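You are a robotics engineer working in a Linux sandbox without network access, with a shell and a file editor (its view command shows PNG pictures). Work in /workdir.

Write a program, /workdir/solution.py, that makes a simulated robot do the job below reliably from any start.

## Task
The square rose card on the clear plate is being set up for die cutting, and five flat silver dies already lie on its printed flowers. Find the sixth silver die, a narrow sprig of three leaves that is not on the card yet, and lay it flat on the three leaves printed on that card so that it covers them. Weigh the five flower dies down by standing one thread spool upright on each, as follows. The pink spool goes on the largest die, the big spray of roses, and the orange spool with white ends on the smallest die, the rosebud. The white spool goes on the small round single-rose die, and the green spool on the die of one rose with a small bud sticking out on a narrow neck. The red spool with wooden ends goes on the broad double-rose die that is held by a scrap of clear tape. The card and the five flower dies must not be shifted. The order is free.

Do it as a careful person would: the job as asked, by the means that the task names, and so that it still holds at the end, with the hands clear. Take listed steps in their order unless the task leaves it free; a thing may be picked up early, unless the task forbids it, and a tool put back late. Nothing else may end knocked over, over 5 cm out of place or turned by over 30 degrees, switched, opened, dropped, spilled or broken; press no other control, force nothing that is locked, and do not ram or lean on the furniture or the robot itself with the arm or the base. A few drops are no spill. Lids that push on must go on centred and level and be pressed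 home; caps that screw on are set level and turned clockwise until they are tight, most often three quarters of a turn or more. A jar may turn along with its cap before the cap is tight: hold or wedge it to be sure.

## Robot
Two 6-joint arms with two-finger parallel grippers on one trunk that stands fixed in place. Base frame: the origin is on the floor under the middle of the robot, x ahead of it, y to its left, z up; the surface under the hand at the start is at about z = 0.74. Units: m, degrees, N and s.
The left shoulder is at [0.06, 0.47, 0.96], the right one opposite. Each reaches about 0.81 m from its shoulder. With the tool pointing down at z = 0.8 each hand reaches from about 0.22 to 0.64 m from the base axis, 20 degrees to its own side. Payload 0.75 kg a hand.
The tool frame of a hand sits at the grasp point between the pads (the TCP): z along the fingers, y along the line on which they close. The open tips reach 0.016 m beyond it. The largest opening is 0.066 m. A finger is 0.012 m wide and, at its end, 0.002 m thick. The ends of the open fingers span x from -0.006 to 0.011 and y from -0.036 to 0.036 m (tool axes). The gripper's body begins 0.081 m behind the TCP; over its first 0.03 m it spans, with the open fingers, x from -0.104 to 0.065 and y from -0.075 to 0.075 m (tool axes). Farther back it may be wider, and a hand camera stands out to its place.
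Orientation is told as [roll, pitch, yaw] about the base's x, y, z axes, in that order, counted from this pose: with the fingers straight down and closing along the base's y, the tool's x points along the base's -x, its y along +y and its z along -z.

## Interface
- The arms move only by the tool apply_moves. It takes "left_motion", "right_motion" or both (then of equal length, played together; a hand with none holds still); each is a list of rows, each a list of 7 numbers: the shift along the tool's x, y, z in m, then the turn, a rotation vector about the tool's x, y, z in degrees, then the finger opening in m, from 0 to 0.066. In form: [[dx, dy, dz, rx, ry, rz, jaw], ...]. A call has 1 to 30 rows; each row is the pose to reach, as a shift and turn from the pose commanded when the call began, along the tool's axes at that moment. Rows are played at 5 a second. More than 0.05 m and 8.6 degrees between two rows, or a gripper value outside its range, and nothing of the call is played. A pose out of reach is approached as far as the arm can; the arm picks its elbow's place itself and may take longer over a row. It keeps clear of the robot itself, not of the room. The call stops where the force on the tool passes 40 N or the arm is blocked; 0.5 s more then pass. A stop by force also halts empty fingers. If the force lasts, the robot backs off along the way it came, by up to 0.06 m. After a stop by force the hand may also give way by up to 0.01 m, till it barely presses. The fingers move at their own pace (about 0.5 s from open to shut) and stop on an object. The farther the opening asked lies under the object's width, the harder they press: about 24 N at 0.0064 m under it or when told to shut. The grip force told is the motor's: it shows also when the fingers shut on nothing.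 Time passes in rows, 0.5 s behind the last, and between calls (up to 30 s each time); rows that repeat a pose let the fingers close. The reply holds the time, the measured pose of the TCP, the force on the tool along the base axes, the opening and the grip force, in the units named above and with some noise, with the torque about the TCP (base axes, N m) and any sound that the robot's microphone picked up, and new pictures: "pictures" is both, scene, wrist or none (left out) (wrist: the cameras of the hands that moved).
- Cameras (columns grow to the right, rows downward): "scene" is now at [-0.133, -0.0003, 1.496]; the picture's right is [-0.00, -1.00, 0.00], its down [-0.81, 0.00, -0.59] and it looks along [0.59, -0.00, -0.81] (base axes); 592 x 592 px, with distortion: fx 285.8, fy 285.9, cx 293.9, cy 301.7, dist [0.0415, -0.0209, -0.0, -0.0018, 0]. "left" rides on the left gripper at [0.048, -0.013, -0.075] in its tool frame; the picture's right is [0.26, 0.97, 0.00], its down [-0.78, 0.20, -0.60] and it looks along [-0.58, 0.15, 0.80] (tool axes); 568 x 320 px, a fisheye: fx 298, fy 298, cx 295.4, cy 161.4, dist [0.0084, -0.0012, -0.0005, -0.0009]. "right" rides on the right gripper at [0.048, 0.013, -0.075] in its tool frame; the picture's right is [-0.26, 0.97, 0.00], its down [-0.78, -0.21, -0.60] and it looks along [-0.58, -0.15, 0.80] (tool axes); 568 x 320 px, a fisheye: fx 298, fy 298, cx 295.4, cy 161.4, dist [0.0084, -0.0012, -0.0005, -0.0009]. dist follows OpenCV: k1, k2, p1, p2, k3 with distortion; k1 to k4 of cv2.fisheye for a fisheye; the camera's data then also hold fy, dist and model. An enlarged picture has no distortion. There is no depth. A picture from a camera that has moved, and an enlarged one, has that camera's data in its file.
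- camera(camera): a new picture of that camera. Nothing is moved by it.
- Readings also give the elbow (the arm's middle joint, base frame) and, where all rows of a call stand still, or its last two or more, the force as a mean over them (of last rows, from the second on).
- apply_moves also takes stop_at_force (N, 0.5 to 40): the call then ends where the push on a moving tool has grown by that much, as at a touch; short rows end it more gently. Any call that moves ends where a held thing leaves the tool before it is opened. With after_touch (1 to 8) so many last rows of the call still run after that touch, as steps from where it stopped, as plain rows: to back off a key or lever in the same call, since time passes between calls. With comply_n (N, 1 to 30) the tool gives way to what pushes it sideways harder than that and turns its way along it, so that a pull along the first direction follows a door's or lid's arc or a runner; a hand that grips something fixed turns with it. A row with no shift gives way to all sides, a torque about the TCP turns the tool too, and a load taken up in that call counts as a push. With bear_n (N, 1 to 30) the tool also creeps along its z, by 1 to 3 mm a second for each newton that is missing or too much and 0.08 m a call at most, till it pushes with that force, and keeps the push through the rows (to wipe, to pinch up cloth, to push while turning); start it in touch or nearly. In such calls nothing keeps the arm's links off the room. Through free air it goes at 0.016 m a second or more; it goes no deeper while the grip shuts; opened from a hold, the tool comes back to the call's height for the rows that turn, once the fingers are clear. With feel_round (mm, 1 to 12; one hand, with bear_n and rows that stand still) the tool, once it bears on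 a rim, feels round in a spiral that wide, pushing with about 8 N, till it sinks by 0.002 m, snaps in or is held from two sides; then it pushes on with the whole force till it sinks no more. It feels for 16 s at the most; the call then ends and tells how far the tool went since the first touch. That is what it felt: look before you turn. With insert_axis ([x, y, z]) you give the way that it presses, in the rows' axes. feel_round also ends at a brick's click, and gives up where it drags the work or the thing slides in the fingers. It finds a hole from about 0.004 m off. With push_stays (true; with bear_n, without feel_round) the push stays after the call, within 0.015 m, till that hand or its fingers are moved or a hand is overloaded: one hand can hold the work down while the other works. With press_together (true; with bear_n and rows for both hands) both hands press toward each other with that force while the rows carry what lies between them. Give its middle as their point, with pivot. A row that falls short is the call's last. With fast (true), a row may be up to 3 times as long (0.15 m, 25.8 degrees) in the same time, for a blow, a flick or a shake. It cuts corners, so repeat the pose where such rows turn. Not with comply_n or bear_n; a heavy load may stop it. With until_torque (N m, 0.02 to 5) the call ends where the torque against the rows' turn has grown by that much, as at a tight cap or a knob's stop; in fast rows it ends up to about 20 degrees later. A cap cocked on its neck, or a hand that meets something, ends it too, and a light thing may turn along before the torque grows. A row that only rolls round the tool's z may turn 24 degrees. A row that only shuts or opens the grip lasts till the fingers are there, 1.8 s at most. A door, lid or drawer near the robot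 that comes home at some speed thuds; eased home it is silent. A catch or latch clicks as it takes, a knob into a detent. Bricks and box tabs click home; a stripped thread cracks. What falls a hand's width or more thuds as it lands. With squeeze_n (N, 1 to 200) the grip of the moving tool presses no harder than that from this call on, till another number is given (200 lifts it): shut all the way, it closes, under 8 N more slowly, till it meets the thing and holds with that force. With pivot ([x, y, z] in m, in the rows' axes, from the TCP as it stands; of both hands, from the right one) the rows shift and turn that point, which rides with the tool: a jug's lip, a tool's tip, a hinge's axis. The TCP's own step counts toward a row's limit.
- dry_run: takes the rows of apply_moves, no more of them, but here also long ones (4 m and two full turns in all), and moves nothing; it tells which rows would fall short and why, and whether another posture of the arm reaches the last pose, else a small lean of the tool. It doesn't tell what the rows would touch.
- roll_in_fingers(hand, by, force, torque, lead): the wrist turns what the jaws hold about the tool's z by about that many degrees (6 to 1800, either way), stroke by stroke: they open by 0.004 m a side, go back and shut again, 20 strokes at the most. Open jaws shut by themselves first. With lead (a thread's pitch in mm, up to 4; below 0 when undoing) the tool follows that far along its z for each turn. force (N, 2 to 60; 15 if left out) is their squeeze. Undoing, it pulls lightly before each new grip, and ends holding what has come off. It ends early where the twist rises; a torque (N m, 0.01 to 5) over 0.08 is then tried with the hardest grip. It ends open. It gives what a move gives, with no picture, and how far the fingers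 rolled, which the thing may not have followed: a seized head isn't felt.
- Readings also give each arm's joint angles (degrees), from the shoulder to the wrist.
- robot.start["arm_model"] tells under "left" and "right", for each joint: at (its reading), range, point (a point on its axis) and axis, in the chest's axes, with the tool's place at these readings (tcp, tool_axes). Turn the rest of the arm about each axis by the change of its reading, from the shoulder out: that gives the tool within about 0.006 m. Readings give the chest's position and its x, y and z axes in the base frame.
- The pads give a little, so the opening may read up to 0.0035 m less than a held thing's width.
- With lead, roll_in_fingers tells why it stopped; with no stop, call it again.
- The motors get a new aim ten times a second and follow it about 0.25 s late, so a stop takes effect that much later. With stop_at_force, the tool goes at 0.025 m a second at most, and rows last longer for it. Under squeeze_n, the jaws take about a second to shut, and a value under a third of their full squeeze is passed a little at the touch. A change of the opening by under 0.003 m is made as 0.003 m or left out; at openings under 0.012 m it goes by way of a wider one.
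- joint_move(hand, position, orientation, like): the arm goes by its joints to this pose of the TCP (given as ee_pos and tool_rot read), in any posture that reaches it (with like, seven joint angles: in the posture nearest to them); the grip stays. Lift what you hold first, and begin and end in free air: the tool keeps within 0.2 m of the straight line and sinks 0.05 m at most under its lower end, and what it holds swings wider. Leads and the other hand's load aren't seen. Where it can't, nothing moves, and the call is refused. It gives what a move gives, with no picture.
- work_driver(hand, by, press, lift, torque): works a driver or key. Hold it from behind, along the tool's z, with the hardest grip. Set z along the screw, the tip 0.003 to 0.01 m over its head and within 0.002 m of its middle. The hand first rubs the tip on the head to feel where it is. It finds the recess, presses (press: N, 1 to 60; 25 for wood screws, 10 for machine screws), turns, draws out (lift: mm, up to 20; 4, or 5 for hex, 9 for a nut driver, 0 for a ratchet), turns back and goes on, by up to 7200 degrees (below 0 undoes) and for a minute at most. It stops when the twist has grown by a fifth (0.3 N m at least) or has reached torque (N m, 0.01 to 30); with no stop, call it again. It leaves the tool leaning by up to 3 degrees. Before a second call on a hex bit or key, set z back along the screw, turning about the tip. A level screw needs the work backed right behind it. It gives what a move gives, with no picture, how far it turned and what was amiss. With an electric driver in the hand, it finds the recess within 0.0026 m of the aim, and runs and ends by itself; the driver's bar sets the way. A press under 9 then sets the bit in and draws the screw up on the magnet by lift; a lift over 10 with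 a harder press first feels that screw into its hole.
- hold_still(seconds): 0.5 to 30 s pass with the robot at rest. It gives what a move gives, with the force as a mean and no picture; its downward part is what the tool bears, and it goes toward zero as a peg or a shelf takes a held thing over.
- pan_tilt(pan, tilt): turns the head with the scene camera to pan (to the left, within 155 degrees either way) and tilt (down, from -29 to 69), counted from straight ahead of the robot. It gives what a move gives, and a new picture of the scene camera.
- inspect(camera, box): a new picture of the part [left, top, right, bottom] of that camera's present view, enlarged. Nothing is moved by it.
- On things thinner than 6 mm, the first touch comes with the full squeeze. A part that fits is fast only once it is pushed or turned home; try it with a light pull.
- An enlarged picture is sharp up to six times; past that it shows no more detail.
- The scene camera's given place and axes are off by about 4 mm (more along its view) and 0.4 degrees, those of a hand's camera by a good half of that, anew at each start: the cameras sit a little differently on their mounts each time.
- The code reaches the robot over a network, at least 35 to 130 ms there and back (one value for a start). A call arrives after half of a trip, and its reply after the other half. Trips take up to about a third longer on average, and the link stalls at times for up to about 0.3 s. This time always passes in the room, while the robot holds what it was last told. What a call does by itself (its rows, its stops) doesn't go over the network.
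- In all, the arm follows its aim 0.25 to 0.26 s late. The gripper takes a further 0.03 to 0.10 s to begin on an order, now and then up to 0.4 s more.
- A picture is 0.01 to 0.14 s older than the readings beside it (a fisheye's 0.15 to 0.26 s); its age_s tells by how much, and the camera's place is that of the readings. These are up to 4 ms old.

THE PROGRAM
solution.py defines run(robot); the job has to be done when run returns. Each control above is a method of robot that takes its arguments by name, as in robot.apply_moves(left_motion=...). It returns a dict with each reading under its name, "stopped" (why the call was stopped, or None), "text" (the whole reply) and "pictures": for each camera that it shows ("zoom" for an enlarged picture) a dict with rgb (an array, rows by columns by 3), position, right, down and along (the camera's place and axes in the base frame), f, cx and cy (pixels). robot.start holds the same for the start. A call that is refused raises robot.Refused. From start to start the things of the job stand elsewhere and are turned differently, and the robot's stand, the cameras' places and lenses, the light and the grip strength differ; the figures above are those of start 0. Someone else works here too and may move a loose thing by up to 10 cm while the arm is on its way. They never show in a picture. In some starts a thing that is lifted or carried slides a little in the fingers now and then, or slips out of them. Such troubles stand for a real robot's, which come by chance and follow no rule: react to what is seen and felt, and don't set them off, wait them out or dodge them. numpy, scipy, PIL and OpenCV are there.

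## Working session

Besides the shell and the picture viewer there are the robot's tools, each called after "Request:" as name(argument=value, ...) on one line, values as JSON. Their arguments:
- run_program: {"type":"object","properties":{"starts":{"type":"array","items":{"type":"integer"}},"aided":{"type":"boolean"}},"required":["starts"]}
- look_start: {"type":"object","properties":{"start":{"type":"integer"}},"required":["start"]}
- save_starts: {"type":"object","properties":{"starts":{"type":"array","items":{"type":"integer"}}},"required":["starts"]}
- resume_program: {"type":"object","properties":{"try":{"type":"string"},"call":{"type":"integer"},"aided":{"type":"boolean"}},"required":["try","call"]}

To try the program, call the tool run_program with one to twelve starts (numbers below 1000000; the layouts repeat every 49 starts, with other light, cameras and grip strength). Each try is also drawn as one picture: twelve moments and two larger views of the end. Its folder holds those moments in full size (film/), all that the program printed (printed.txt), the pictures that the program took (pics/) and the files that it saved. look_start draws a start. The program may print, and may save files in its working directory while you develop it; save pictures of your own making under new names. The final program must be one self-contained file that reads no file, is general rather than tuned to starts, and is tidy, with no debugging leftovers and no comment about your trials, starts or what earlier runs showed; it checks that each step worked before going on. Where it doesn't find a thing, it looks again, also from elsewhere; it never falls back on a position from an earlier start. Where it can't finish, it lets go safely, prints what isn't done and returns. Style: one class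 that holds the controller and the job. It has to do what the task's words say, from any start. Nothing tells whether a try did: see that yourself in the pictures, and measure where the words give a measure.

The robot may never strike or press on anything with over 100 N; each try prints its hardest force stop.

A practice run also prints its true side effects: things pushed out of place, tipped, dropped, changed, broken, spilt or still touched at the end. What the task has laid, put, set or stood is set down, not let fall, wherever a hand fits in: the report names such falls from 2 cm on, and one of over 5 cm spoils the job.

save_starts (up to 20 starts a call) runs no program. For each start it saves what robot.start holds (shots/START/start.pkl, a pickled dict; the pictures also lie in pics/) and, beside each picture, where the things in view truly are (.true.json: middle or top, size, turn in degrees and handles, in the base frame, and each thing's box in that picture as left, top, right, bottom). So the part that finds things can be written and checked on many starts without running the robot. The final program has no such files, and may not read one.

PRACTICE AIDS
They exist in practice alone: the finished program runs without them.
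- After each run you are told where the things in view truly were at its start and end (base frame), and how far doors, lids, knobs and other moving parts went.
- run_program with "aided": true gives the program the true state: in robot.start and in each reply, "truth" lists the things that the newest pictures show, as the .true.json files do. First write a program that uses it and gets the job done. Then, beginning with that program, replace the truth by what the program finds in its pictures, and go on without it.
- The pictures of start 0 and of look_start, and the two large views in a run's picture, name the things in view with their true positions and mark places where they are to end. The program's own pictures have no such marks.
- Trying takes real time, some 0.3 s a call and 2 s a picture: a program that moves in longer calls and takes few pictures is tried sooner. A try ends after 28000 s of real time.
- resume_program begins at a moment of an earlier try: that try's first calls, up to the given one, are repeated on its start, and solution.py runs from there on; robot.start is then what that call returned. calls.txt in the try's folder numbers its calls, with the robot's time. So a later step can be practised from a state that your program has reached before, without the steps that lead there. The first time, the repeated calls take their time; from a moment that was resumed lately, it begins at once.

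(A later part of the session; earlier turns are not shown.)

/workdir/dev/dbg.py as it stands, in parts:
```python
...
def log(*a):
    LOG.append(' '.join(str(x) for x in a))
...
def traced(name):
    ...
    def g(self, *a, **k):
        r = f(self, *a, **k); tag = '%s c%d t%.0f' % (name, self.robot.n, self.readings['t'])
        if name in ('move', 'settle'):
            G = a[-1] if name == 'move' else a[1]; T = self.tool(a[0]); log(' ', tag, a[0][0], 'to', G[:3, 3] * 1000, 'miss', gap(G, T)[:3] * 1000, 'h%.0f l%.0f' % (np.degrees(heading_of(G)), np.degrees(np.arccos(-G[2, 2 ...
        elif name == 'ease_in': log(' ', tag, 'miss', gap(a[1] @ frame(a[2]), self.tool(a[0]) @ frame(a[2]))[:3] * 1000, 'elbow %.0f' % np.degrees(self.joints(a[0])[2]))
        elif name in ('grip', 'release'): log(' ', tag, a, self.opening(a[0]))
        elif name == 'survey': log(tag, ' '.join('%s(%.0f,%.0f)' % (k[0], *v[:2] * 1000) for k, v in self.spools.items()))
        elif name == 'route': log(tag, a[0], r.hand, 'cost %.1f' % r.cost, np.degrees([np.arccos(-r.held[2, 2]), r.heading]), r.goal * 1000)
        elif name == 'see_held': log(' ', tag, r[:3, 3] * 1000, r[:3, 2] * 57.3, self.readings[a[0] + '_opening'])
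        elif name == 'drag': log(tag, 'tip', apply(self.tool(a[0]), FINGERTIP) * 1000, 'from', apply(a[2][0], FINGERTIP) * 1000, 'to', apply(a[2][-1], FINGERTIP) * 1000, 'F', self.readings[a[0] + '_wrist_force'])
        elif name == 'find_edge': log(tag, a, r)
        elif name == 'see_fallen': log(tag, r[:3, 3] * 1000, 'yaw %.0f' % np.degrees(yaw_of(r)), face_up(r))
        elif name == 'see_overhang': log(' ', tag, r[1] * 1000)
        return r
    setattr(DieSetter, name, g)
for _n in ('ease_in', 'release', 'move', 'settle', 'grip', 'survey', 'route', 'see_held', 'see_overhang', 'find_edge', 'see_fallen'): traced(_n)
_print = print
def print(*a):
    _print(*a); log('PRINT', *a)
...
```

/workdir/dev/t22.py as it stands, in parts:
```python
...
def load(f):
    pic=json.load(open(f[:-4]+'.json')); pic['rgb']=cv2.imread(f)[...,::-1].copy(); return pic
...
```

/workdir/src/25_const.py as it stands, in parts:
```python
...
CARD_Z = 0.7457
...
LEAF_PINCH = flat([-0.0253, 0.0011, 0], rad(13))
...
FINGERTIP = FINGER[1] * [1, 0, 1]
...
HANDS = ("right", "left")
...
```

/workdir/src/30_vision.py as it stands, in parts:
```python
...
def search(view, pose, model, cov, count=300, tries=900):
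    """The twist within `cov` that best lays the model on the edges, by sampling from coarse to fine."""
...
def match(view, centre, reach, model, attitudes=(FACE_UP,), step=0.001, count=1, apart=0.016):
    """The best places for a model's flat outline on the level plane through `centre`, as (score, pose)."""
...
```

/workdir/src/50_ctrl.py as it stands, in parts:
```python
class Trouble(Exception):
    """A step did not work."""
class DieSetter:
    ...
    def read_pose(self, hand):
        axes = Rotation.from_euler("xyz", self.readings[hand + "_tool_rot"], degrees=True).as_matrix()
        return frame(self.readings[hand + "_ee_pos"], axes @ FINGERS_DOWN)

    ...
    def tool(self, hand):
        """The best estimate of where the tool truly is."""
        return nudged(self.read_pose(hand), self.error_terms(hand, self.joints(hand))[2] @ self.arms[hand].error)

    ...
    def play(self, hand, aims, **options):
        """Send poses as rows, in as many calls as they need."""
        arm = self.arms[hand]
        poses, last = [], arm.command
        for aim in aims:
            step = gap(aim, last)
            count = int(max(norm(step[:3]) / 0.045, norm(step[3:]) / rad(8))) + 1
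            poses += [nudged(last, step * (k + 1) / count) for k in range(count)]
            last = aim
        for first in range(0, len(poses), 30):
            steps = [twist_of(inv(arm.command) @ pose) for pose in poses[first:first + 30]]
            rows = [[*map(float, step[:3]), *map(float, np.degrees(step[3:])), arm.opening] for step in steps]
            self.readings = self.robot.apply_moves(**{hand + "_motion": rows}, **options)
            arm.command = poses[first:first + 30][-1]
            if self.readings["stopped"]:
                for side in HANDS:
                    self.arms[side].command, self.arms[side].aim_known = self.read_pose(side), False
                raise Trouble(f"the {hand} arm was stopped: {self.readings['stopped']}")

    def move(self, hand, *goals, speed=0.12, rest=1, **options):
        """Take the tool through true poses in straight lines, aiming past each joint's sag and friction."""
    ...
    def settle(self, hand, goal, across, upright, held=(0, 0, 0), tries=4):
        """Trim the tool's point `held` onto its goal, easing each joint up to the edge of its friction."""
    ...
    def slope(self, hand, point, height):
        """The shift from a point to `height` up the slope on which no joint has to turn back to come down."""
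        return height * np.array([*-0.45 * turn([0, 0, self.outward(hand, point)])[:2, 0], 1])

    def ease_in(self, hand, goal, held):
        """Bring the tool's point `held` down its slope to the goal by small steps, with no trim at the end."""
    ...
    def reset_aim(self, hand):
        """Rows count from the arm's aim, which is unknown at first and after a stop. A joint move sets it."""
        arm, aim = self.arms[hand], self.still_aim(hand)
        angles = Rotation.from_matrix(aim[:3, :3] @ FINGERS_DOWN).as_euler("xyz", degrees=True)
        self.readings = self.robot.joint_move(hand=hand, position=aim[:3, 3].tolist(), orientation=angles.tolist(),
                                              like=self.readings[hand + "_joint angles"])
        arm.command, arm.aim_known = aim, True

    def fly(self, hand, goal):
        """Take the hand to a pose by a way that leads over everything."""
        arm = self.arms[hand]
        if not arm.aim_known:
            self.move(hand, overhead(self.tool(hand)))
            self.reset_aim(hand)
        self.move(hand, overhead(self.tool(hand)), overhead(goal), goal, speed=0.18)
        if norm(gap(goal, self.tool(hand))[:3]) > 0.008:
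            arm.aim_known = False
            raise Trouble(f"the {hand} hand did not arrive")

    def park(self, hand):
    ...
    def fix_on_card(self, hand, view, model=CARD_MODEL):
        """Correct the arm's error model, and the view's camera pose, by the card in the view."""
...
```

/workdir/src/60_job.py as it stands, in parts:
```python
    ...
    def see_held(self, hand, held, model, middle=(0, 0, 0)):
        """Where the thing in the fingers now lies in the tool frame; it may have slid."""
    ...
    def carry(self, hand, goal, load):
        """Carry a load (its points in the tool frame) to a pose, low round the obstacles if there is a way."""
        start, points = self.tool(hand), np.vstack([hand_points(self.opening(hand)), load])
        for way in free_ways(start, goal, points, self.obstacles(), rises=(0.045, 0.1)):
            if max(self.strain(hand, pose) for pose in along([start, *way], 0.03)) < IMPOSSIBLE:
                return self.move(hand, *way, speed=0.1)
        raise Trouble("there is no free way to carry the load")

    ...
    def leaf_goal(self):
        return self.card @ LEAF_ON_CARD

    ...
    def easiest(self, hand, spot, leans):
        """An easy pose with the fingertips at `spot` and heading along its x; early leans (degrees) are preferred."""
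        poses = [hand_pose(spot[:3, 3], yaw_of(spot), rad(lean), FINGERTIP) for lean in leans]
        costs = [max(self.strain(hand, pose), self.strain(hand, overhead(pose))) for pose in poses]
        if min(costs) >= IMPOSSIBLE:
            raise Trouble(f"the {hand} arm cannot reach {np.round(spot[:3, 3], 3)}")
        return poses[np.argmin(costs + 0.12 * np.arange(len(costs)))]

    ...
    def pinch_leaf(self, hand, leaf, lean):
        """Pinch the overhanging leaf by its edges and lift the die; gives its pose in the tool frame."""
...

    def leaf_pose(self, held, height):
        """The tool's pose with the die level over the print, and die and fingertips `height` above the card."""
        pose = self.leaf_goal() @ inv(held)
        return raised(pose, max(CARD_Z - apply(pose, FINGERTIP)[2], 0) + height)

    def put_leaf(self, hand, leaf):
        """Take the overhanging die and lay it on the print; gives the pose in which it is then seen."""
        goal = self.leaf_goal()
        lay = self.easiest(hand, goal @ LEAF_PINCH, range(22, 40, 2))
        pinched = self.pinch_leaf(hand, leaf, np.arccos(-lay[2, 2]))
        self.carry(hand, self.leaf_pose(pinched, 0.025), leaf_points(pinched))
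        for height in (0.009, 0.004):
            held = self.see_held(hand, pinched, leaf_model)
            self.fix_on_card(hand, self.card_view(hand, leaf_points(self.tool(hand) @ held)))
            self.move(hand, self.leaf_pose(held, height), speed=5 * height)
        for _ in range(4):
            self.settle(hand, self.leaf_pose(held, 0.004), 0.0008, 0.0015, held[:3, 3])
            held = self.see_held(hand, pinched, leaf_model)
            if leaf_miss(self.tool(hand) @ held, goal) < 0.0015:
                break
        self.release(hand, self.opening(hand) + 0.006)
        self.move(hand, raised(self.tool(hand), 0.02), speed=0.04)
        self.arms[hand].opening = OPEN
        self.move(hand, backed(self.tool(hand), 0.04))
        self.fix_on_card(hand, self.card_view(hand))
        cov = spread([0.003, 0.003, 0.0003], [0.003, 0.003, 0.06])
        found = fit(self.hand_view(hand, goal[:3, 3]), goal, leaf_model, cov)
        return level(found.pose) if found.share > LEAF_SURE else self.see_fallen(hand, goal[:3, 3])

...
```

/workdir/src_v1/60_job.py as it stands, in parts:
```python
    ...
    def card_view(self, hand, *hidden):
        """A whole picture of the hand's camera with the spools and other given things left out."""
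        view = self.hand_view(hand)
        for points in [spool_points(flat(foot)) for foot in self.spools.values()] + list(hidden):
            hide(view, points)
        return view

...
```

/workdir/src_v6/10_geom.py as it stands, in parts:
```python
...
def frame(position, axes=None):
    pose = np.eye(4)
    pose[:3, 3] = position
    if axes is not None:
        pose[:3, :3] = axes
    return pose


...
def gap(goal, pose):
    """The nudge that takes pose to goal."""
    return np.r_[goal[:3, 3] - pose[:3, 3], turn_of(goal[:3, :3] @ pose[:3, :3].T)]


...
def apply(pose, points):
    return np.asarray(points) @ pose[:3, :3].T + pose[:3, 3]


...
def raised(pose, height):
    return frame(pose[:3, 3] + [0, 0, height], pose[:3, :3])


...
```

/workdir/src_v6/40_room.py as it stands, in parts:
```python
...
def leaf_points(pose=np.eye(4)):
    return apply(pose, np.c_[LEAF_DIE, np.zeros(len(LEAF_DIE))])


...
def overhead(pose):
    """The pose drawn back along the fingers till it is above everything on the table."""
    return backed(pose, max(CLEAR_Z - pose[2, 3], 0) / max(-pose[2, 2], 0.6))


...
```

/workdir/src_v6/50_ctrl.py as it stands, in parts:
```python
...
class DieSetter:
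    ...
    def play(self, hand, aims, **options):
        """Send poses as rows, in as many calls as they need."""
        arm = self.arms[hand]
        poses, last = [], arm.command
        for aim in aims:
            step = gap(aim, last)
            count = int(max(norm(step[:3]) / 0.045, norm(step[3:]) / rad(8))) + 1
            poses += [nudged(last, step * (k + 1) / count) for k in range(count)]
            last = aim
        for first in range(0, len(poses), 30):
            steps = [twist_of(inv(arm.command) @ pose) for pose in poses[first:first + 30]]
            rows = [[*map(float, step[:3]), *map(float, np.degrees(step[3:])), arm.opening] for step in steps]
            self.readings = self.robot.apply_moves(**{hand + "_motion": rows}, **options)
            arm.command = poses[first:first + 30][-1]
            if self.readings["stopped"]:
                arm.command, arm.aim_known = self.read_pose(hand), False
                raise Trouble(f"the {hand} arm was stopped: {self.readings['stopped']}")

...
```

Request:
run_program(starts=[237,240], aided=true)

```text
start 237: the program ran to its end; ended at 269 s after 201 calls; force stops 1, the hardest at 40 N; side effects: none; picture: runs/070_start237/film.png
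truly, at the start (base frame, m): leaf trio die middle [0.521, -0.251, 0.837], turned -90.0 degrees; leaves printed on the pink topper top [0.525, -0.056, 0.746], turned -92.0 degrees; thread spool middle [0.373, 0.201, 0.762], turned 174.0 degrees; rose spray die middle [0.47, 0.021, 0.746], turned -92.0 degrees; thread spool middle [0.334, -0.113, 0.762], turned -78.0 degrees; rose and bud die middle [0.444, -0.038, 0.746], turned -92.0 degrees; thread spool middle [0.307, 0.07, 0.762], turned 166.0 degrees; double rose die middle [0.528, 0.043, 0.746], turned -92.0 degrees; thread spool middle [0.446, 0.232, 0.762], turned -149.0 degrees; single rose die middle [0.54, -0.014, 0.746], turned -92.0 degrees; thread spool middle [0.297, -0.002, 0.762], turned 79.0 degrees; rosebud die middle [0.492, -0.048, 0.746], turned -92.0 degrees; brown non-stick liner middle [0.474, 0.034, 0.74], turned -90.0 degrees; scored cutting plate middle [0.468, 0.001, 0.744], turned -91.0 degrees; bead jar lid middle [0.52, -0.25, 0.829], turned -90.0 degrees; pink rose topper card middle [0.489, 0.001, 0.746], turned -92.0 degrees
truly, at the end (base frame, m): leaf trio die middle [0.525, -0.055, 0.746], turned -93.0 degrees; thread spool middle [0.466, 0.022, 0.768], turned -155.0 degrees; rose spray die middle [0.47, 0.021, 0.746], turned -92.0 degrees; thread spool middle [0.443, -0.042, 0.768], turned -103.0 degrees; rose and bud die middle [0.444, -0.038, 0.746], turned -92.0 degrees; thread spool middle [0.524, 0.043, 0.768], turned -140.0 degrees; double rose die middle [0.528, 0.043, 0.746], turned -92.0 degrees; thread spool middle [0.539, -0.013, 0.768], turned -93.0 degrees; single rose die middle [0.54, -0.014, 0.746], turned -92.0 degrees; thread spool middle [0.492,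 -0.045, 0.768], turned 41.0 degrees; rosebud die middle [0.492, -0.048, 0.746], turned -92.0 degrees; frosted plastic shim middle [0.341, 0.424, 0.74], turned -52.0 degrees; bead jar lid middle [0.52, -0.25, 0.829], turned -90.0 degrees; bead jar middle [0.52, -0.25, 0.786], turned -90.0 degrees; clear grid ruler middle [0.585, 0.374, 0.741], turned 23.0 degrees; lamp head middle [0.627, 0.163, 1.196], turned to -0.0 degrees (shut 0.0, open 60.0)
truly, parts that move: lamp switch turns from -9 (shut) to 9 (open) degrees: 9 at the start, 9 to 9 on the way, 9 at the end; lamp head turns from 0 (shut) to 60 (open) degrees: -0 at the start, -0 to -0 on the way, -0 at the end
the left arm was stopped: stopped in row 7 (left hand): the force on the tool passed its limit at 40 N (the readings are from after the stop); the commanded pose is now the measured one

start 240: the program ran to its end; ended at 275 s after 210 calls; force stops 0; side effects: none; picture: runs/070_start240/film.png
truly, at the start (base frame, m): leaf trio die middle [0.521, -0.201, 0.837], turned -90.0 degrees; leaves printed on the pink topper top [0.525, -0.006, 0.746], turned -92.0 degrees; thread spool middle [0.318, 0.298, 0.762], turned -80.0 degrees; rose spray die middle [0.47, 0.071, 0.746], turned -92.0 degrees; thread spool middle [0.305, -0.129, 0.762], turned 34.0 degrees; rose and bud die middle [0.444, 0.012, 0.746], turned -92.0 degrees; thread spool middle [0.331, 0.142, 0.762], turned 108.0 degrees; double rose die middle [0.528, 0.093, 0.746], turned -92.0 degrees; thread spool middle [0.45, 0.293, 0.762], turned 34.0 degrees; single rose die middle [0.54, 0.036, 0.746], turned -92.0 degrees; thread spool middle [0.311, -0.024, 0.762], turned 37.0 degrees; rosebud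 die middle [0.492, 0.002, 0.746], turned -92.0 degrees; lamp head middle [0.627, 0.213, 1.196], turned to -0.0 degrees (shut 0.0, open 60.0); brown non-stick liner middle [0.474, 0.084, 0.74], turned -90.0 degrees; scored cutting plate middle [0.468, 0.051, 0.744], turned -91.0 degrees; pink rose topper card middle [0.489, 0.051, 0.746], turned -92.0 degrees
truly, at the end (base frame, m): leaf trio die middle [0.526, -0.005, 0.746], turned -93.0 degrees; leaves printed on the pink topper top [0.525, -0.007, 0.746], turned -92.0 degrees; thread spool middle [0.466, 0.073, 0.768], turned -100.0 degrees; rose spray die middle [0.47, 0.071, 0.746], turned -92.0 degrees; thread spool middle [0.443, 0.009, 0.768], turned -29.0 degrees; rose and bud die middle [0.444, 0.011, 0.746], turned -92.0 degrees; thread spool middle [0.528, 0.09, 0.768], turned 129.0 degrees; double rose die middle [0.528, 0.092, 0.746], turned -92.0 degrees; thread spool middle [0.538, 0.037, 0.768], turned 67.0 degrees; single rose die middle [0.54, 0.035, 0.746], turned -92.0 degrees; thread spool middle [0.488, 0.006, 0.768], turned 3.0 degrees; rosebud die middle [0.491, 0.002, 0.746], turned -92.0 degrees; frosted plastic shim middle [0.341, 0.474, 0.74], turned -52.0 degrees; bead jar lid middle [0.52, -0.2, 0.829], turned -90.0 degrees; bead jar middle [0.52, -0.2, 0.786], turned -90.0 degrees; clear grid ruler middle [0.585, 0.424, 0.741], turned 23.0 degrees
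truly, parts that move: lamp head turns from 0 (shut) to 60 (open) degrees: -0 at the start, -0 to -0 on the way, -0 at the end; lamp switch turns from -9 (shut) to 9 (open) degrees: 9 at the start, 9 to 9 on the way, 9 at the end
```

```bash
cd /workdir && for d in $(ls -d runs/* | tail -2); do echo $d; grep "RES\|PRINT\|route\|ease_in\|TRUE.*die" $d/log.txt | grep -v "TRUE leaf" | cut -c1-150; done
```

```text
runs/070_start237
route c59 t82 white left cost 6.8 [  34.  -101.1] [541.2  -9.6 746.5]
  ease_in c88 t121 miss [0.7 0.6 1.4] elbow 50
route c94 t129 red left cost 2.7 [ 22.  -97.7] [530.3  46.7 746.5]
  ease_in c113 t155 miss [ 1.1 -0.2 -0.1] elbow 50
RES old aim after stop [-0.3 -0.5  1.7]
PRINT the left arm was stopped: stopped in row 7 (left hand): the force on the tool passed its limit at 40 N (the readings are from after the stop); t
route c128 t177 orange right cost 1.2 [18.  83.1] [492.5 -40.3 746.5]
  ease_in c147 t201 miss [-0.2  0.7 -0.2] elbow 64
route c153 t209 pink left cost 2.2 [ 14.  -59.9] [468.7  26.9 746.5]
  ease_in c172 t232 miss [ 0.9  0.5 -0.3] elbow 52
route c177 t240 green right cost 1.3 [14.  52.6] [443.8 -37.4 746.5]
  ease_in c196 t261 miss [-0.1  0.7  0.6] elbow 69
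runs/070_start240
      TRUE rose and bud die (0.444, 0.011, 0.746, -92.0, 0)
      TRUE double rose die (0.528, 0.092, 0.746, -92.0, 0)
      TRUE single rose die (0.54, 0.035, 0.746, -92.0, 0)
      TRUE rosebud die (0.491, 0.002, 0.746, -92.0, 0)
route c66 t88 white left cost 3.8 [ 22.  -74.4] [539.6  37.3 746.5]
  ease_in c93 t122 miss [ 1.   0.  -0.2] elbow 50
route c99 t130 red left cost 1.7 [ 14.  -70.3] [528.3  93.5 746.5]
  ease_in c120 t154 miss [-1.8  0.8 -0.4] elbow 58
route c135 t182 orange right cost 2.6 [22.  80.5] [491.    6.3 746.5]
  ease_in c153 t204 miss [ 1.8 -0.1 -0.7] elbow 53
route c159 t212 pink left cost 2.6 [  6.  -23.6] [466.9  73.3 746.5]
  ease_in c178 t235 miss [ 0.3 -0.3  0. ] elbow 62
route c184 t242 green right cost 2.8 [18.  94.2] [442.3   8.9 746.5]
  ease_in c203 t266 miss [-0.7 -0.3  0.2] elbow 60
```

```bash
cd /workdir && cat > dev/cams.py <<'EOF'
import os, sys, json, numpy as np
np.set_printoptions(precision=1, suppress=True)
run, lo, hi = sys.argv[1], int(sys.argv[2]), int(sys.argv[3]); d = run + '/pics/'
calls = [l.split() for l in open(run + '/calls.txt')]
pc = [int(c[0]) for c in calls if c[3] in ('inspect', 'camera')]
m = dict(zip(pc, [f for f in sorted(os.listdir(d)) if f.endswith('png')][3:]))
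for c in pc:
    if lo <= c <= hi:
        j = json.load(open(d + m[c][:-4] + '.json'))
        if j['position'][2] < 1.3: print(c, m[c], np.array(j['position']) * 1000, np.array(j['along']) * 57.3 if 'zoom' not in m[c] else '')
EOF
python3 dev/cams.py runs/063_start237 128 191; echo; python3 dev/cams.py runs/064_start237 118 140; echo;  python3 dev/cams.py runs/063_start237 215 239
```

```text
129 154_right.png [270.4 -83.8 913. ] [ 15.5  44.3 -32.8]
131 157_right.png [269.9 -68.5 864.7] [ 14.9  44.6 -32.7]
133 159_right.png [269.4 -56.4 828.7] [ 14.9  44.5 -32.9]
139 165_zoom.png [270.4 -54.4 849.5] 
154 183_right.png [266.5 -89.  906.4] [ 14.3  44.2 -33.5]
156 185_right.png [263.9 -73.5 859.9] [ 14.5  44.3 -33.3]
158 187_right.png [264.7 -60.5 823.6] [ 14.4  44.7 -32.9]
165 195_zoom.png [261.9 -62.4 834.9] 
167 197_zoom.png [417.1 -81.5 839.3] 
168 198_right.png [417.2 -81.5 839.3] [ 39.   26.4 -32.6]
170 201_zoom.png [420.3 -78.1 831.3] 
172 203_zoom.png [418.4 -77.8 836. ] 
173 204_right.png [418.3 -77.8 836.1] [ 38.9  26.5 -32.7]
175 206_zoom.png [422.2 -77.3 836.7] 
190 222_right.png [410.8 -92.1 862.4] [ 39.9  26.9 -31.1]

119 142_right.png [268.6 -84.9 913.1] [ 15.2  44.3 -33. ]
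121 144_right.png [268.4 -67.9 867.8] [ 14.9  44.8 -32.4]
123 146_right.png [268.3 -57.3 831.2] [ 14.8  44.7 -32.7]
126 150_zoom.png [269.7 -55.9 851.4] 
128 152_zoom.png [422.  -77.6 856.3] 
129 153_right.png [422.1 -77.6 856.2] [ 40.1  26.3 -31.4]
131 155_zoom.png [423.7 -76.  849.6] 
139 164_right.png [416.5 -81.6 885.4] [ 40.1  26.4 -31.3]

215 249_left.png [408.5  69.8 891.6] [ 34.8 -26.6 -36.9]
219 254_right.png [ 262.5 -165.1  905.9] [ 33.3  29.3 -36.3]
221 256_right.png [ 272.6 -153.8  863.7] [ 33.1  30.  -35.9]
223 258_right.png [ 276.3 -145.9  827.4] [ 32.8  30.2 -36. ]
228 263_zoom.png [ 275.4 -145.4  846.2] 
230 265_zoom.png [364.9 -57.5 847.9] 
231 266_right.png [365.1 -57.2 848.1] [ 43.2  14.1 -34.9]
233 269_zoom.png [367.9 -55.6 841.2] 
237 273_right.png [362.5 -59.3 875.9] [ 42.5  13.2 -36.1]
```

```bash
cd /workdir && awk '/see_held/{f=1} f{print} /route/{exit}' runs/070_start240/log.txt | cut -c1-150 | head -60
```

```text
  see_held c47 t66 [-18.5  -5.8  19.8] [-24.    1.6 -52. ] 0.0121
      TRUE leaf trio die (0.525, -0.007, 0.781, -93.0, 2)
  move c48 t71 r to [501.4 -16.2 790.3] miss [ 0.1  0.5 -0.6] h37 l25
   #48 leaf 0.73 n146 d [ 0.3 -0.  -0.1] [ 0.9 -0.4  0.1] at [524.8  -5.8 780.3] yaw 26.0 tilt 0.9
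   #49 leaf 0.75 n151 d [ 0.6 -0.  -0.3] [ 1.3 -0.5  0.1] at [525.   -5.7 780.2] yaw 26.0 tilt 1.4
  see_held c49 t71 [-18.7  -5.9  20. ] [-23.5   0.8 -52.2] 0.0121
      TRUE leaf trio die (0.525, -0.007, 0.782, -93.0, 2)
   #50 card 0.84 n467 d [ 0.2  0.8 -1.1] [-0.1  0.3  0.2] at [488.6  52.2 744.6] yaw -1.9 tilt 0.3
      TRUE leaf trio die (0.526, -0.005, 0.764, -93.0, 1)
  move c51 t73 r to [501.1 -16.1 774.3] miss [-0.3 -0.1 -0.3] h37 l24
   #51 leaf 0.75 n153 d [ 0.7 -0.1 -0.2] [ 0.8 -0.1  0.4] at [525.4  -5.3 763.7] yaw 26.0 tilt 0.4
   #52 leaf 0.75 n153 d [ 0.8 -0.1 -0.3] [ 1.  -0.1  0.3] at [525.5  -5.2 763.6] yaw 26.0 tilt 0.3
  see_held c52 t73 [-19.   -6.   20.3] [-23.8   0.8 -52.1] 0.0121
   #53 card 0.72 n310 d [-0.1 -0.1 -0.1] [0.1 0.  0.1] at [488.3  51.4 745.6] yaw -2.0 tilt 0.1
      TRUE leaf trio die (0.524, -0.006, 0.755, -93.0, 1)
  move c54 t75 r to [500.6 -16.2 769.3] miss [0.7 0.3 4.1] h37 l25
      TRUE leaf trio die (0.523, -0.007, 0.755, -93.0, 1)
      TRUE rose and bud die (0.444, 0.011, 0.746, -92.0, 0)
      TRUE double rose die (0.528, 0.092, 0.746, -92.0, 0)
      TRUE single rose die (0.54, 0.035, 0.746, -92.0, 0)
      TRUE rosebud die (0.491, 0.002, 0.746, -92.0, 0)
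      TRUE leaf trio die (0.524, -0.007, 0.755, -93.0, 1)
      TRUE leaf trio die (0.526, -0.005, 0.759, -93.0, 1)
  settle c57 t79 r to [500.6 -16.2 769.3] miss [-0.7 -0.2 -0.3] h37 l25
   #54 leaf 0.67 n138 d [ 0.2  0.  -0.1] [-0.4 -0.   0.1] at [524.9  -5.4 759.2] yaw 25.5 tilt 1.5
   #55 leaf 0.73 n151 d [ 2.1  0.1 -1.3] [ 1.5 -0.5  0.3] at [526.7  -4.5 758. ] yaw 25.7 tilt 0.7
  see_held c58 t79 [-18.6  -5.8  19.9] [-24.1   2.1 -51.9] 0.0121
      TRUE leaf trio die (0.526, -0.005, 0.746, -93.0, 0)
  release c59 t80 ('right', 0.018099999999999998) 0.0183
  move c60 t82 r to [502.1 -15.4 791.1] miss [-0.3 -0.2  0.8] h37 l25
  move c61 t84 r to [489.4 -25.6 826.6] miss [-0.2 -0.7  1.9] h37 l25
   #56 card 0.75 n563 d [-0.1 -0.9  0.4] [-0.  -0.1 -0.3] at [488.2  50.5 746.1] yaw -2.4 tilt 0.1
   #57 leaf 0.87 n228 d [2.6 0.8 0. ] [-0.  0.  0.] at [526.6  -3.6 745.7] yaw 25.9 tilt 0.0
  move c64 t88 r to [ 320.  -366.6 1000. ] miss [-0.9  0.6 -0.9] h31 l0
survey c66 t88 w(451,292) r(332,142) o(312,-23) p(319,298) g(306,-128)
route c66 t88 white left cost 3.8 [ 22.  -74.4] [539.6  37.3 746.5]
```

```bash
cd /workdir && cat > dev/lay.py <<'EOF'
import re,glob,sys,numpy as np
for d in sys.argv[1:]:
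    try: L=open(d+'/log.txt').read().splitlines()
    except FileNotFoundError: continue
    try:
        a=next(i for i,l in enumerate(L) if 'see_held' in l); b=next(i for i,l in enumerate(L) if 'release' in l and i>a); c=next(i for i,l in enumerate(L) if 'route' in l)
    except StopIteration: continue
    z=[(l.split()[0][0]+re.search(r'miss \[(.*?)\]',l)[1].split()[2]) for l in L[a:b] if re.match(r'\s+(move|settle|ease_in) ',l)]
    T=[l for l in L[:b] if 'TRUE leaf' in l]; 
    zs=[eval(l.split('die ')[1])[2] for l in T[-2:]]
    sh=lambda part:[l.split('TRUE ')[1][:12] for l in part if 'TRUE' in l and ' die' in l and 'leaf' not in l]
    print(d[5:],' '.join(z),'| z',zs[0],'| leaf:',sh(L[:c]),'spools:',sh(L[c:]))
EOF
python3 dev/lay.py runs/04[4-9]*_start1[0-3]? runs/05[0-3]*_start1[0-3]? runs/064* runs/070* | cut -c1-190
```

```text
049_start123 m0.7 m0.5 m1.2 s-1.2 | z 0.758 | leaf: [] spools: []
049_start124 m-0.3 m-1.5 m-0.4 s1.3 s-0.6 | z 0.758 | leaf: [] spools: []
049_start125 m-0.1 m-0.6 m1. s1. | z 0.754 | leaf: [] spools: []
049_start126 m0.3 m-0.4 m0.2 s0.2 | z 0.756 | leaf: [] spools: []
049_start127 m-0.8 m-2.2 m0.2 s0.2 | z 0.758 | leaf: [] spools: []
049_start128 m-0.1 m-0.6 m1.9 s1.1 | z 0.754 | leaf: [] spools: []
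049_start129 m-0.8 m-0.6 m1.3 s1.3 | z 0.757 | leaf: [] spools: ['single rose ']
049_start130 m-1.1 m-2. m1.1 s1. | z 0.758 | leaf: [] spools: []
049_start131 m0.1 m0.2 m-0.5 s-0.5 | z 0.759 | leaf: [] spools: []
049_start132 m-1.5 m-1.5 m-0.1 s-0.4 s0.1 | z 0.757 | leaf: [] spools: ['rosebud die ']
049_start133 m-0.1 m-0.5 m0.6 s-1. s-0.2 | z 0.758 | leaf: [] spools: ['rose spray d']
049_start134 m0.4 m0.3 m0.4 s0.4 | z 0.756 | leaf: [] spools: []
064_start237 m0.1 m-0.4 m0.3 s0.3 | z 0.757 | leaf: [] spools: []
070_start237 m0.2 m-0. m1. s0.3 | z 0.758 | leaf: [] spools: []
070_start240 m-0.6 m-0.3 m4.1 s-0.3 | z 0.759 | leaf: ['rose and bud', 'double rose ', 'single rose ', 'rosebud die '] spools: []
```

```bash
cd /workdir && python3 - <<'EOF'
def sub(p, a, b):
    s=open(p).read(); assert s.count(a)==1, (p,a); open(p,'w').write(s.replace(a,b))
sub('src/50_ctrl.py','''                for side in HANDS:
                    self.arms[side].command, self.arms[side].aim_known = self.read_pose(side), False
''','''                arm.command, arm.aim_known = self.read_pose(hand), False
''')
sub('src/50_ctrl.py','''        if not arm.aim_known:
            self.move(hand, overhead(self.tool(hand)))
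            self.reset_aim(hand)
        self.move(hand, overhead(self.tool(hand)), overhead(goal), goal, speed=0.18)
        if norm(gap(goal, self.tool(hand))[:3]) > 0.008:
            arm.aim_known = False
            raise Trouble(f"the {hand} hand did not arrive")
''','''        for tolerance in (0.006, 0.012):
            if not arm.aim_known:
                self.move(hand, overhead(self.tool(hand)))
                self.reset_aim(hand)
            self.move(hand, overhead(self.tool(hand)), overhead(goal), goal, speed=0.18)
            arm.aim_known = norm(gap(goal, self.tool(hand))[:3]) < tolerance
            if arm.aim_known:
                return
        raise Trouble(f"the {hand} hand does not arrive")
''')
sub('src/50_ctrl.py','''        arm.command, arm.aim_known = aim, True
''','''        arm.command = aim
''')
s=open('src/60_job.py').read()
old=s[s.index("    def leaf_pose("):s.index("            held = self.see_held(hand, pinched, leaf_model)\n            if leaf_miss")]
new='''    def leaf_pose(self, hand, held, height=0):
        """The tool's pose with the die level over the print and the fingers just off the card, or higher up."""
        pose = self.leaf_goal() @ inv(held)
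        pose = raised(pose, max(CARD_Z - apply(pose, FINGERTIP)[2], 0) + 0.004)
        return frame(self.slope(hand, pose[:3, 3], height)) @ pose

    def put_leaf(self, hand, leaf):
        """Take the overhanging die and lay it on the print; gives the pose in which it is then seen."""
        def look():
            held = self.see_held(hand, pinched, leaf_model)
            self.fix_on_card(hand, self.card_view(hand, leaf_points(self.tool(hand) @ held)))
            return held

        goal = self.leaf_goal()
        lay = self.easiest(hand, goal @ LEAF_PINCH, range(22, 40, 2))
        pinched = self.pinch_leaf(hand, leaf, np.arccos(-lay[2, 2]))
        self.carry(hand, self.leaf_pose(hand, pinched, 0.021), leaf_points(pinched))
        self.move(hand, self.leaf_pose(hand, look(), 0.006), speed=0.04)
        held = look()
        self.ease_in(hand, self.leaf_pose(hand, held), held[:3, 3])
        for _ in range(4):
            self.settle(hand, self.leaf_pose(hand, held), 0.0008, 0.0015, held[:3, 3])
'''
open('src/60_job.py','w').write(s.replace(old,new))
sub('dev/dbg.py',"""        elif name == 'ease_in':""","""        elif name == 'fly': log('  FLY', tag, '%.1f' % (norm(gap(a[1], self.tool(a[0]))[:3]) * 1000))
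        elif name == 'reset_aim': log('  RESET', tag)
        elif name == 'ease_in':""")
sub('dev/dbg.py',"for _n in ('ease_in',","for _n in ('fly', 'reset_aim', 'ease_in',")
EOF
./build.sh dev/dbg.py; python3 - <<'EOF'
import json
for k in range(49):
    T=json.load(open(f'/workdir/shots/{k}/pics/000_scene.true.json')); T=T if isinstance(T,list) else T['things']
    d=[t['centre'] for t in T if t['name']=='rose spray die'][0]
    print(k,(round(d[0]-0.47,2),round(d[1]-0.021,2)),end='; ')
EOF
```

```text
0 (0.0, 0.0); 1 (0.0, -0.05); 2 (-0.05, 0.0); 3 (0.0, 0.05); 4 (-0.05, -0.05); 5 (0.0, 0.0); 6 (0.0, 0.0); 7 (-0.05, 0.0); 8 (0.05, 0.05); 9 (0.0, 0.0); 10 (0.0, 0.0); 11 (-0.05, 0.05); 12 (0.0, 0.0); 13 (-0.05, 0.0); 14 (0.0, 0.05); 15 (0.05, -0.05); 16 (0.0, 0.0); 17 (0.0, 0.05); 18 (0.0, 0.0); 19 (-0.05, -0.05); 20 (-0.05, 0.0); 21 (0.05, 0.05); 22 (0.0, 0.0); 23 (-0.05, 0.0); 24 (0.0, 0.0); 25 (0.05, -0.05); 26 (0.0, 0.05); 27 (-0.05, 0.0); 28 (0.05, -0.05); 29 (0.0, 0.05); 30 (0.05, 0.05); 31 (0.0, 0.0); 32 (0.0, 0.0); 33 (0.0, 0.0); 34 (0.05, 0.05); 35 (0.0, -0.05); 36 (-0.05, 0.0); 37 (-0.05, 0.05); 38 (0.0, 0.05); 39 (-0.05, 0.0); 40 (0.0, 0.0); 41 (0.0, 0.0); 42 (-0.05, 0.0); 43 (0.0, -0.05); 44 (0.0, 0.05); 45 (0.0, 0.05); 46 (0.05, 0.05); 47 (0.0, -0.05); 48 (0.0, 0.0); 
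```

Request:
run_program(starts=[240,253,275,260,270,280], aided=true)

```text
start 240: the program ran to its end; ended at 256 s after 203 calls; force stops 0; side effects: none; picture: runs/071_start240/film.png
truly, at the start (base frame, m): leaf trio die middle [0.521, -0.201, 0.837], turned -90.0 degrees; leaves printed on the pink topper top [0.525, -0.006, 0.746], turned -92.0 degrees; thread spool middle [0.318, 0.298, 0.762], turned -80.0 degrees; rose spray die middle [0.47, 0.071, 0.746], turned -92.0 degrees; thread spool middle [0.305, -0.129, 0.762], turned 34.0 degrees; rose and bud die middle [0.444, 0.012, 0.746], turned -92.0 degrees; thread spool middle [0.331, 0.142, 0.762], turned 108.0 degrees; double rose die middle [0.528, 0.093, 0.746], turned -92.0 degrees; thread spool middle [0.45, 0.293, 0.762], turned 34.0 degrees; single rose die middle [0.54, 0.036, 0.746], turned -92.0 degrees; thread spool middle [0.311, -0.024, 0.762], turned 37.0 degrees; rosebud die middle [0.492, 0.002, 0.746], turned -92.0 degrees; lamp head middle [0.627, 0.213, 1.196], turned to -0.0 degrees (shut 0.0, open 60.0); brown non-stick liner middle [0.474, 0.084, 0.74], turned -90.0 degrees; scored cutting plate middle [0.468, 0.051, 0.744], turned -91.0 degrees; pink rose topper card middle [0.489, 0.051, 0.746], turned -92.0 degrees
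truly, at the end (base frame, m): leaf trio die middle [0.523, -0.006, 0.746], turned -93.0 degrees; leaves printed on the pink topper top [0.525, -0.006, 0.746], turned -92.0 degrees; thread spool middle [0.466, 0.072, 0.768], turned -90.0 degrees; rose spray die middle [0.47, 0.071, 0.746], turned -92.0 degrees; thread spool middle [0.443, 0.008, 0.768], turned -29.0 degrees; rose and bud die middle [0.444, 0.012, 0.746], turned -92.0 degrees; thread spool middle [0.528, 0.092, 0.768], turned 130.0 degrees; double rose die middle [0.528, 0.093, 0.746], turned -92.0 degrees; thread spool middle [0.541, 0.037, 0.768], turned 67.0 degrees; single rose die middle [0.54, 0.036, 0.746], turned -92.0 degrees; thread spool middle [0.492, 0.005, 0.768], turned 83.0 degrees; rosebud die middle [0.492, 0.002, 0.746], turned -92.0 degrees; frosted plastic shim middle [0.341, 0.474, 0.74], turned -52.0 degrees; bead jar lid middle [0.52, -0.2, 0.829], turned -90.0 degrees; bead jar middle [0.52, -0.2, 0.786], turned -90.0 degrees; clear grid ruler middle [0.585, 0.424, 0.741], turned 23.0 degrees
truly, parts that move: lamp head turns from 0 (shut) to 60 (open) degrees: -0 at the start, -0 to -0 on the way, -0 at the end; lamp switch turns from -9 (shut) to 9 (open) degrees: 9 at the start, 9 to 9 on the way, 9 at the end

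start 253: the program ran to its end; ended at 307 s after 228 calls; force stops 0; side effects: none; picture: runs/071_start253/film.png
truly, at the start (base frame, m): leaf trio die middle [0.571, -0.201, 0.837], turned -90.0 degrees; leaves printed on the pink topper top [0.575, -0.006, 0.746], turned -92.0 degrees; thread spool middle [0.364, 0.29, 0.762], turned 24.0 degrees; rose spray die middle [0.52, 0.071, 0.746], turned -92.0 degrees; thread spool middle [0.364, -0.053, 0.762], turned -93.0 degrees; rose and bud die middle [0.494, 0.012, 0.746], turned -92.0 degrees; thread spool middle [0.358, 0.125, 0.762], turned -124.0 degrees; double rose die middle [0.578, 0.093, 0.746], turned -92.0 degrees; thread spool middle [0.425, 0.296, 0.762], turned -142.0 degrees; single rose die middle [0.59, 0.036, 0.746], turned -92.0 degrees; thread spool middle [0.352, 0.052, 0.762], turned -78.0 degrees; rosebud die middle [0.542, 0.002, 0.746], turned -92.0 degrees; frosted plastic shim middle [0.391, 0.474, 0.74], turned -52.0 degrees; brown non-stick liner middle [0.524, 0.084, 0.74], turned -90.0 degrees; scored cutting plate middle [0.518, 0.051, 0.744], turned -91.0 degrees; lamp head middle [0.677, 0.213, 1.196], turned to -0.0 degrees (shut 0.0, open 60.0)
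truly, at the end (base frame, m): leaf trio die middle [0.575, -0.006, 0.746], turned -92.0 degrees; thread spool middle [0.515, 0.073, 0.768], turned 63.0 degrees; rose spray die middle [0.52, 0.071, 0.746], turned -92.0 degrees; thread spool middle [0.493, 0.009, 0.768], turned -59.0 degrees; rose and bud die middle [0.494, 0.012, 0.746], turned -92.0 degrees; thread spool middle [0.575, 0.096, 0.768], turned -72.0 degrees; double rose die middle [0.578, 0.093, 0.746], turned -92.0 degrees; thread spool middle [0.588, 0.037, 0.768], turned -75.0 degrees; single rose die middle [0.589, 0.036, 0.746], turned -92.0 degrees; thread spool middle [0.538, 0.005, 0.768], turned -83.0 degrees; frosted plastic shim middle [0.391, 0.474, 0.74], turned -52.0 degrees; bead jar lid middle [0.57, -0.2, 0.829], turned -90.0 degrees; bead jar middle [0.57, -0.2, 0.786], turned -90.0 degrees; clear grid ruler middle [0.635, 0.424, 0.741], turned 23.0 degrees; brown non-stick liner middle [0.524, 0.084, 0.74], turned -90.0 degrees; lamp head middle [0.677, 0.213, 1.196], turned to -0.0 degrees (shut 0.0, open 60.0)
truly, parts that move: lamp head turns from 0 (shut) to 60 (open) degrees: -0 at the start, -0 to -0 on the way, -0 at the end; lamp switch turns from -9 (shut) to 9 (open) degrees: 9 at the start, 9 to 9 on the way, 9 at the end
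the left hand cannot stand the spool upright as it lies in the fingers
the left arm was stopped: stopped in row 7 (left hand): the force on the tool changed by as much as was asked; the commanded pose now lies on the row's line, as far along as the tool got
the pink spool is not where it was seen

start 275: the program ran to its end; ended at 270 s after 206 calls; force stops 0; side effects: none; picture: runs/071_start275/film.png
truly, at the start (base frame, m): leaf trio die middle [0.571, -0.201, 0.837], turned -90.0 degrees; leaves printed on the pink topper top [0.575, -0.006, 0.746], turned -92.0 degrees; thread spool middle [0.354, 0.289, 0.762], turned -145.0 degrees; rose spray die middle [0.52, 0.071, 0.746], turned -92.0 degrees; thread spool middle [0.373, -0.11, 0.762], turned 165.0 degrees; rose and bud die middle [0.494, 0.012, 0.746], turned -92.0 degrees; thread spool middle [0.364, 0.183, 0.762], turned -110.0 degrees; double rose die middle [0.578, 0.093, 0.746], turned -92.0 degrees; thread spool middle [0.501, 0.265, 0.762], turned 83.0 degrees; single rose die middle [0.59, 0.036, 0.746], turned -92.0 degrees; thread spool middle [0.356, 0.002, 0.762], turned 98.0 degrees; rosebud die middle [0.542, 0.002, 0.746], turned -92.0 degrees; brown non-stick liner middle [0.524, 0.084, 0.74], turned -90.0 degrees; scored cutting plate middle [0.518, 0.051, 0.744], turned -91.0 degrees; frosted plastic shim middle [0.391, 0.474, 0.74], turned -52.0 degrees; pink rose topper card middle [0.539, 0.051, 0.746], turned -92.0 degrees
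truly, at the end (base frame, m): leaf trio die middle [0.574, -0.007, 0.746], turned -92.0 degrees; leaves printed on the pink topper top [0.575, -0.006, 0.746], turned -92.0 degrees; thread spool middle [0.516, 0.073, 0.768], turned -93.0 degrees; rose spray die middle [0.52, 0.071, 0.746], turned -92.0 degrees; thread spool middle [0.492, 0.007, 0.768], turned -160.0 degrees; rose and bud die middle [0.494, 0.012, 0.746], turned -92.0 degrees; thread spool middle [0.575, 0.091, 0.768], turned -156.0 degrees; double rose die middle [0.578, 0.093, 0.746], turned -92.0 degrees; thread spool middle [0.59, 0.037, 0.768], turned 129.0 degrees; single rose die middle [0.59, 0.036, 0.746], turned -92.0 degrees; thread spool middle [0.539, 0.008, 0.768], turned 141.0 degrees; rosebud die middle [0.541, 0.003, 0.746], turned -92.0 degrees; frosted plastic shim middle [0.391, 0.474, 0.74], turned -52.0 degrees; bead jar lid middle [0.57, -0.2, 0.829], turned -90.0 degrees; bead jar middle [0.57, -0.2, 0.786], turned -90.0 degrees; clear grid ruler middle [0.635, 0.424, 0.741], turned 23.0 degrees
truly, parts that move: lamp switch turns from -9 (shut) to 9 (open) degrees: 9 at the start, 9 to 9 on the way, 9 at the end
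the orange spool is not where it was seen

start 260: the program ran to its end; ended at 379 s after 275 calls; force stops 0; side effects: none; picture: runs/071_start260/film.png
truly, at the start (base frame, m): leaf trio die middle [0.571, -0.301, 0.837], turned -90.0 degrees; leaves printed on the pink topper top [0.575, -0.106, 0.746], turned -92.0 degrees; thread spool middle [0.397, 0.192, 0.762], turned 112.0 degrees; rose spray die middle [0.52, -0.029, 0.746], turned -92.0 degrees; thread spool middle [0.367, -0.222, 0.762], turned 9.0 degrees; rose and bud die middle [0.494, -0.088, 0.746], turned -92.0 degrees; thread spool middle [0.367, 0.071, 0.762], turned -94.0 degrees; double rose die middle [0.578, -0.007, 0.746], turned -92.0 degrees; thread spool middle [0.482, 0.156, 0.762], turned 138.0 degrees; single rose die middle [0.59, -0.064, 0.746], turned -92.0 degrees; thread spool middle [0.353, -0.064, 0.762], turned -140.0 degrees; rosebud die middle [0.542, -0.098, 0.746], turned -92.0 degrees; brown non-stick liner middle [0.524, -0.016, 0.74], turned -90.0 degrees; scored cutting plate middle [0.518, -0.049, 0.744], turned -91.0 degrees; pink rose topper card middle [0.539, -0.049, 0.746], turned -92.0 degrees; lamp head middle [0.677, 0.113, 1.196], turned to -0.0 degrees (shut 0.0, open 60.0)
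truly, at the end (base frame, m): leaf trio die middle [0.575, -0.105, 0.746], turned -92.0 degrees; leaves printed on the pink topper top [0.575, -0.106, 0.746], turned -92.0 degrees; thread spool middle [0.517, -0.025, 0.768], turned 72.0 degrees; rose spray die middle [0.52, -0.029, 0.746], turned -92.0 degrees; thread spool middle [0.493, -0.092, 0.768], turned -8.0 degrees; rose and bud die middle [0.494, -0.088, 0.746], turned -92.0 degrees; thread spool middle [0.577, -0.008, 0.768], turned -132.0 degrees; double rose die middle [0.578, -0.007, 0.746], turned -92.0 degrees; thread spool middle [0.59, -0.065, 0.768], turned 59.0 degrees; single rose die middle [0.59, -0.064, 0.746], turned -92.0 degrees; thread spool middle [0.541, -0.095, 0.768], turned -156.0 degrees; rosebud die middle [0.542, -0.098, 0.746], turned -92.0 degrees; frosted plastic shim middle [0.391, 0.374, 0.74], turned -52.0 degrees; bead jar lid middle [0.57, -0.3, 0.829], turned -90.0 degrees; bead jar middle [0.57, -0.3, 0.786], turned -90.0 degrees; smooth top plate middle [0.415, 0.655, 0.742], turned -2.0 degrees
truly, parts that move: lamp head turns from 0 (shut) to 60 (open) degrees: -0 at the start, -0 to -0 on the way, -0 at the end
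the left camera does not see the load
the red spool is not where it was seen

start 270: the program ran to its end; ended at 394 s after 276 calls; force stops 0; side effects: none; picture: runs/071_start270/film.png
truly, at the start (base frame, m): leaf trio die middle [0.571, -0.301, 0.837], turned -90.0 degrees; leaves printed on the pink topper top [0.575, -0.106, 0.746], turned -92.0 degrees; thread spool middle [0.399, 0.155, 0.762], turned -142.0 degrees; rose spray die middle [0.52, -0.029, 0.746], turned -92.0 degrees; thread spool middle [0.436, -0.228, 0.762], turned -151.0 degrees; rose and bud die middle [0.494, -0.088, 0.746], turned -92.0 degrees; thread spool middle [0.382, 0.078, 0.762], turned -175.0 degrees; double rose die middle [0.578, -0.007, 0.746], turned -92.0 degrees; thread spool middle [0.452, 0.145, 0.762], turned -19.0 degrees; single rose die middle [0.59, -0.064, 0.746], turned -92.0 degrees; thread spool middle [0.352, -0.136, 0.762], turned 9.0 degrees; rosebud die middle [0.542, -0.098, 0.746], turned -92.0 degrees; bead jar lid middle [0.57, -0.3, 0.829], turned -90.0 degrees; bead jar middle [0.57, -0.3, 0.786], turned -90.0 degrees; scored cutting plate middle [0.518, -0.049, 0.744], turned -91.0 degrees; frosted plastic shim middle [0.39, 0.374, 0.74], turned -52.0 degrees
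truly, at the end (base frame, m): leaf trio die middle [0.574, -0.105, 0.746], turned -93.0 degrees; leaves printed on the pink topper top [0.575, -0.106, 0.746], turned -92.0 degrees; thread spool middle [0.515, -0.027, 0.768], turned -97.0 degrees; rose spray die middle [0.52, -0.029, 0.746], turned -92.0 degrees; thread spool middle [0.492, -0.092, 0.768], turned -153.0 degrees; rose and bud die middle [0.494, -0.088, 0.746], turned -92.0 degrees; thread spool middle [0.577, -0.003, 0.768], turned 133.0 degrees; double rose die middle [0.578, -0.007, 0.746], turned -92.0 degrees; thread spool middle [0.591, -0.064, 0.768], turned -126.0 degrees; single rose die middle [0.59, -0.064, 0.746], turned -92.0 degrees; thread spool middle [0.542, -0.094, 0.768], turned -1.0 degrees; rosebud die middle [0.542, -0.097, 0.746], turned -92.0 degrees; frosted plastic shim middle [0.39, 0.374, 0.74], turned -52.0 degrees; bead jar lid middle [0.57, -0.3, 0.829], turned -90.0 degrees; bead jar middle [0.57, -0.3, 0.786], turned -90.0 degrees; smooth top plate middle [0.415, 0.655, 0.742], turned -1.0 degrees
the left camera does not see the load
the left camera does not see the load
the left camera does not see the load
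the left camera does not see the load

start 280: the program ran to its end; ended at 291 s after 224 calls; force stops 0; side effects: none; picture: runs/071_start280/film.png
truly, at the start (base frame, m): leaf trio die middle [0.521, -0.301, 0.837], turned -90.0 degrees; leaves printed on the pink topper top [0.525, -0.106, 0.746], turned -92.0 degrees; thread spool middle [0.336, 0.083, 0.762], turned -149.0 degrees; rose spray die middle [0.47, -0.029, 0.746], turned -92.0 degrees; thread spool middle [0.302, -0.226, 0.762], turned -20.0 degrees; rose and bud die middle [0.444, -0.088, 0.746], turned -92.0 degrees; thread spool middle [0.332, 0.027, 0.762], turned 13.0 degrees; double rose die middle [0.528, -0.007, 0.746], turned -92.0 degrees; thread spool middle [0.391, 0.18, 0.762], turned 101.0 degrees; single rose die middle [0.54, -0.064, 0.746], turned -92.0 degrees; thread spool middle [0.317, -0.128, 0.762], turned 100.0 degrees; rosebud die middle [0.492, -0.098, 0.746], turned -92.0 degrees; bead jar lid middle [0.52, -0.3, 0.829], turned -90.0 degrees; brown non-stick liner middle [0.474, -0.016, 0.74], turned -90.0 degrees; scored cutting plate middle [0.468, -0.049, 0.744], turned -91.0 degrees; pink rose topper card middle [0.489, -0.049, 0.746], turned -92.0 degrees
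truly, at the end (base frame, m): leaf trio die middle [0.524, -0.106, 0.746], turned -92.0 degrees; leaves printed on the pink topper top [0.525, -0.106, 0.746], turned -92.0 degrees; thread spool middle [0.469, -0.027, 0.768], turned -144.0 degrees; rose spray die middle [0.47, -0.029, 0.746], turned -92.0 degrees; thread spool middle [0.442, -0.093, 0.768], turned -81.0 degrees; rose and bud die middle [0.444, -0.088, 0.746], turned -92.0 degrees; thread spool middle [0.527, -0.007, 0.768], turned 65.0 degrees; double rose die middle [0.528, -0.007, 0.746], turned -92.0 degrees; thread spool middle [0.539, -0.063, 0.768], turned 30.0 degrees; single rose die middle [0.54, -0.064, 0.746], turned -92.0 degrees; thread spool middle [0.49, -0.096, 0.768], turned 78.0 degrees; rosebud die middle [0.492, -0.098, 0.746], turned -92.0 degrees; frosted plastic shim middle [0.341, 0.374, 0.74], turned -52.0 degrees; bead jar lid middle [0.52, -0.3, 0.829], turned -90.0 degrees; bead jar middle [0.52, -0.3, 0.786], turned -90.0 degrees; clear grid ruler middle [0.585, 0.324, 0.741], turned 23.0 degrees
```

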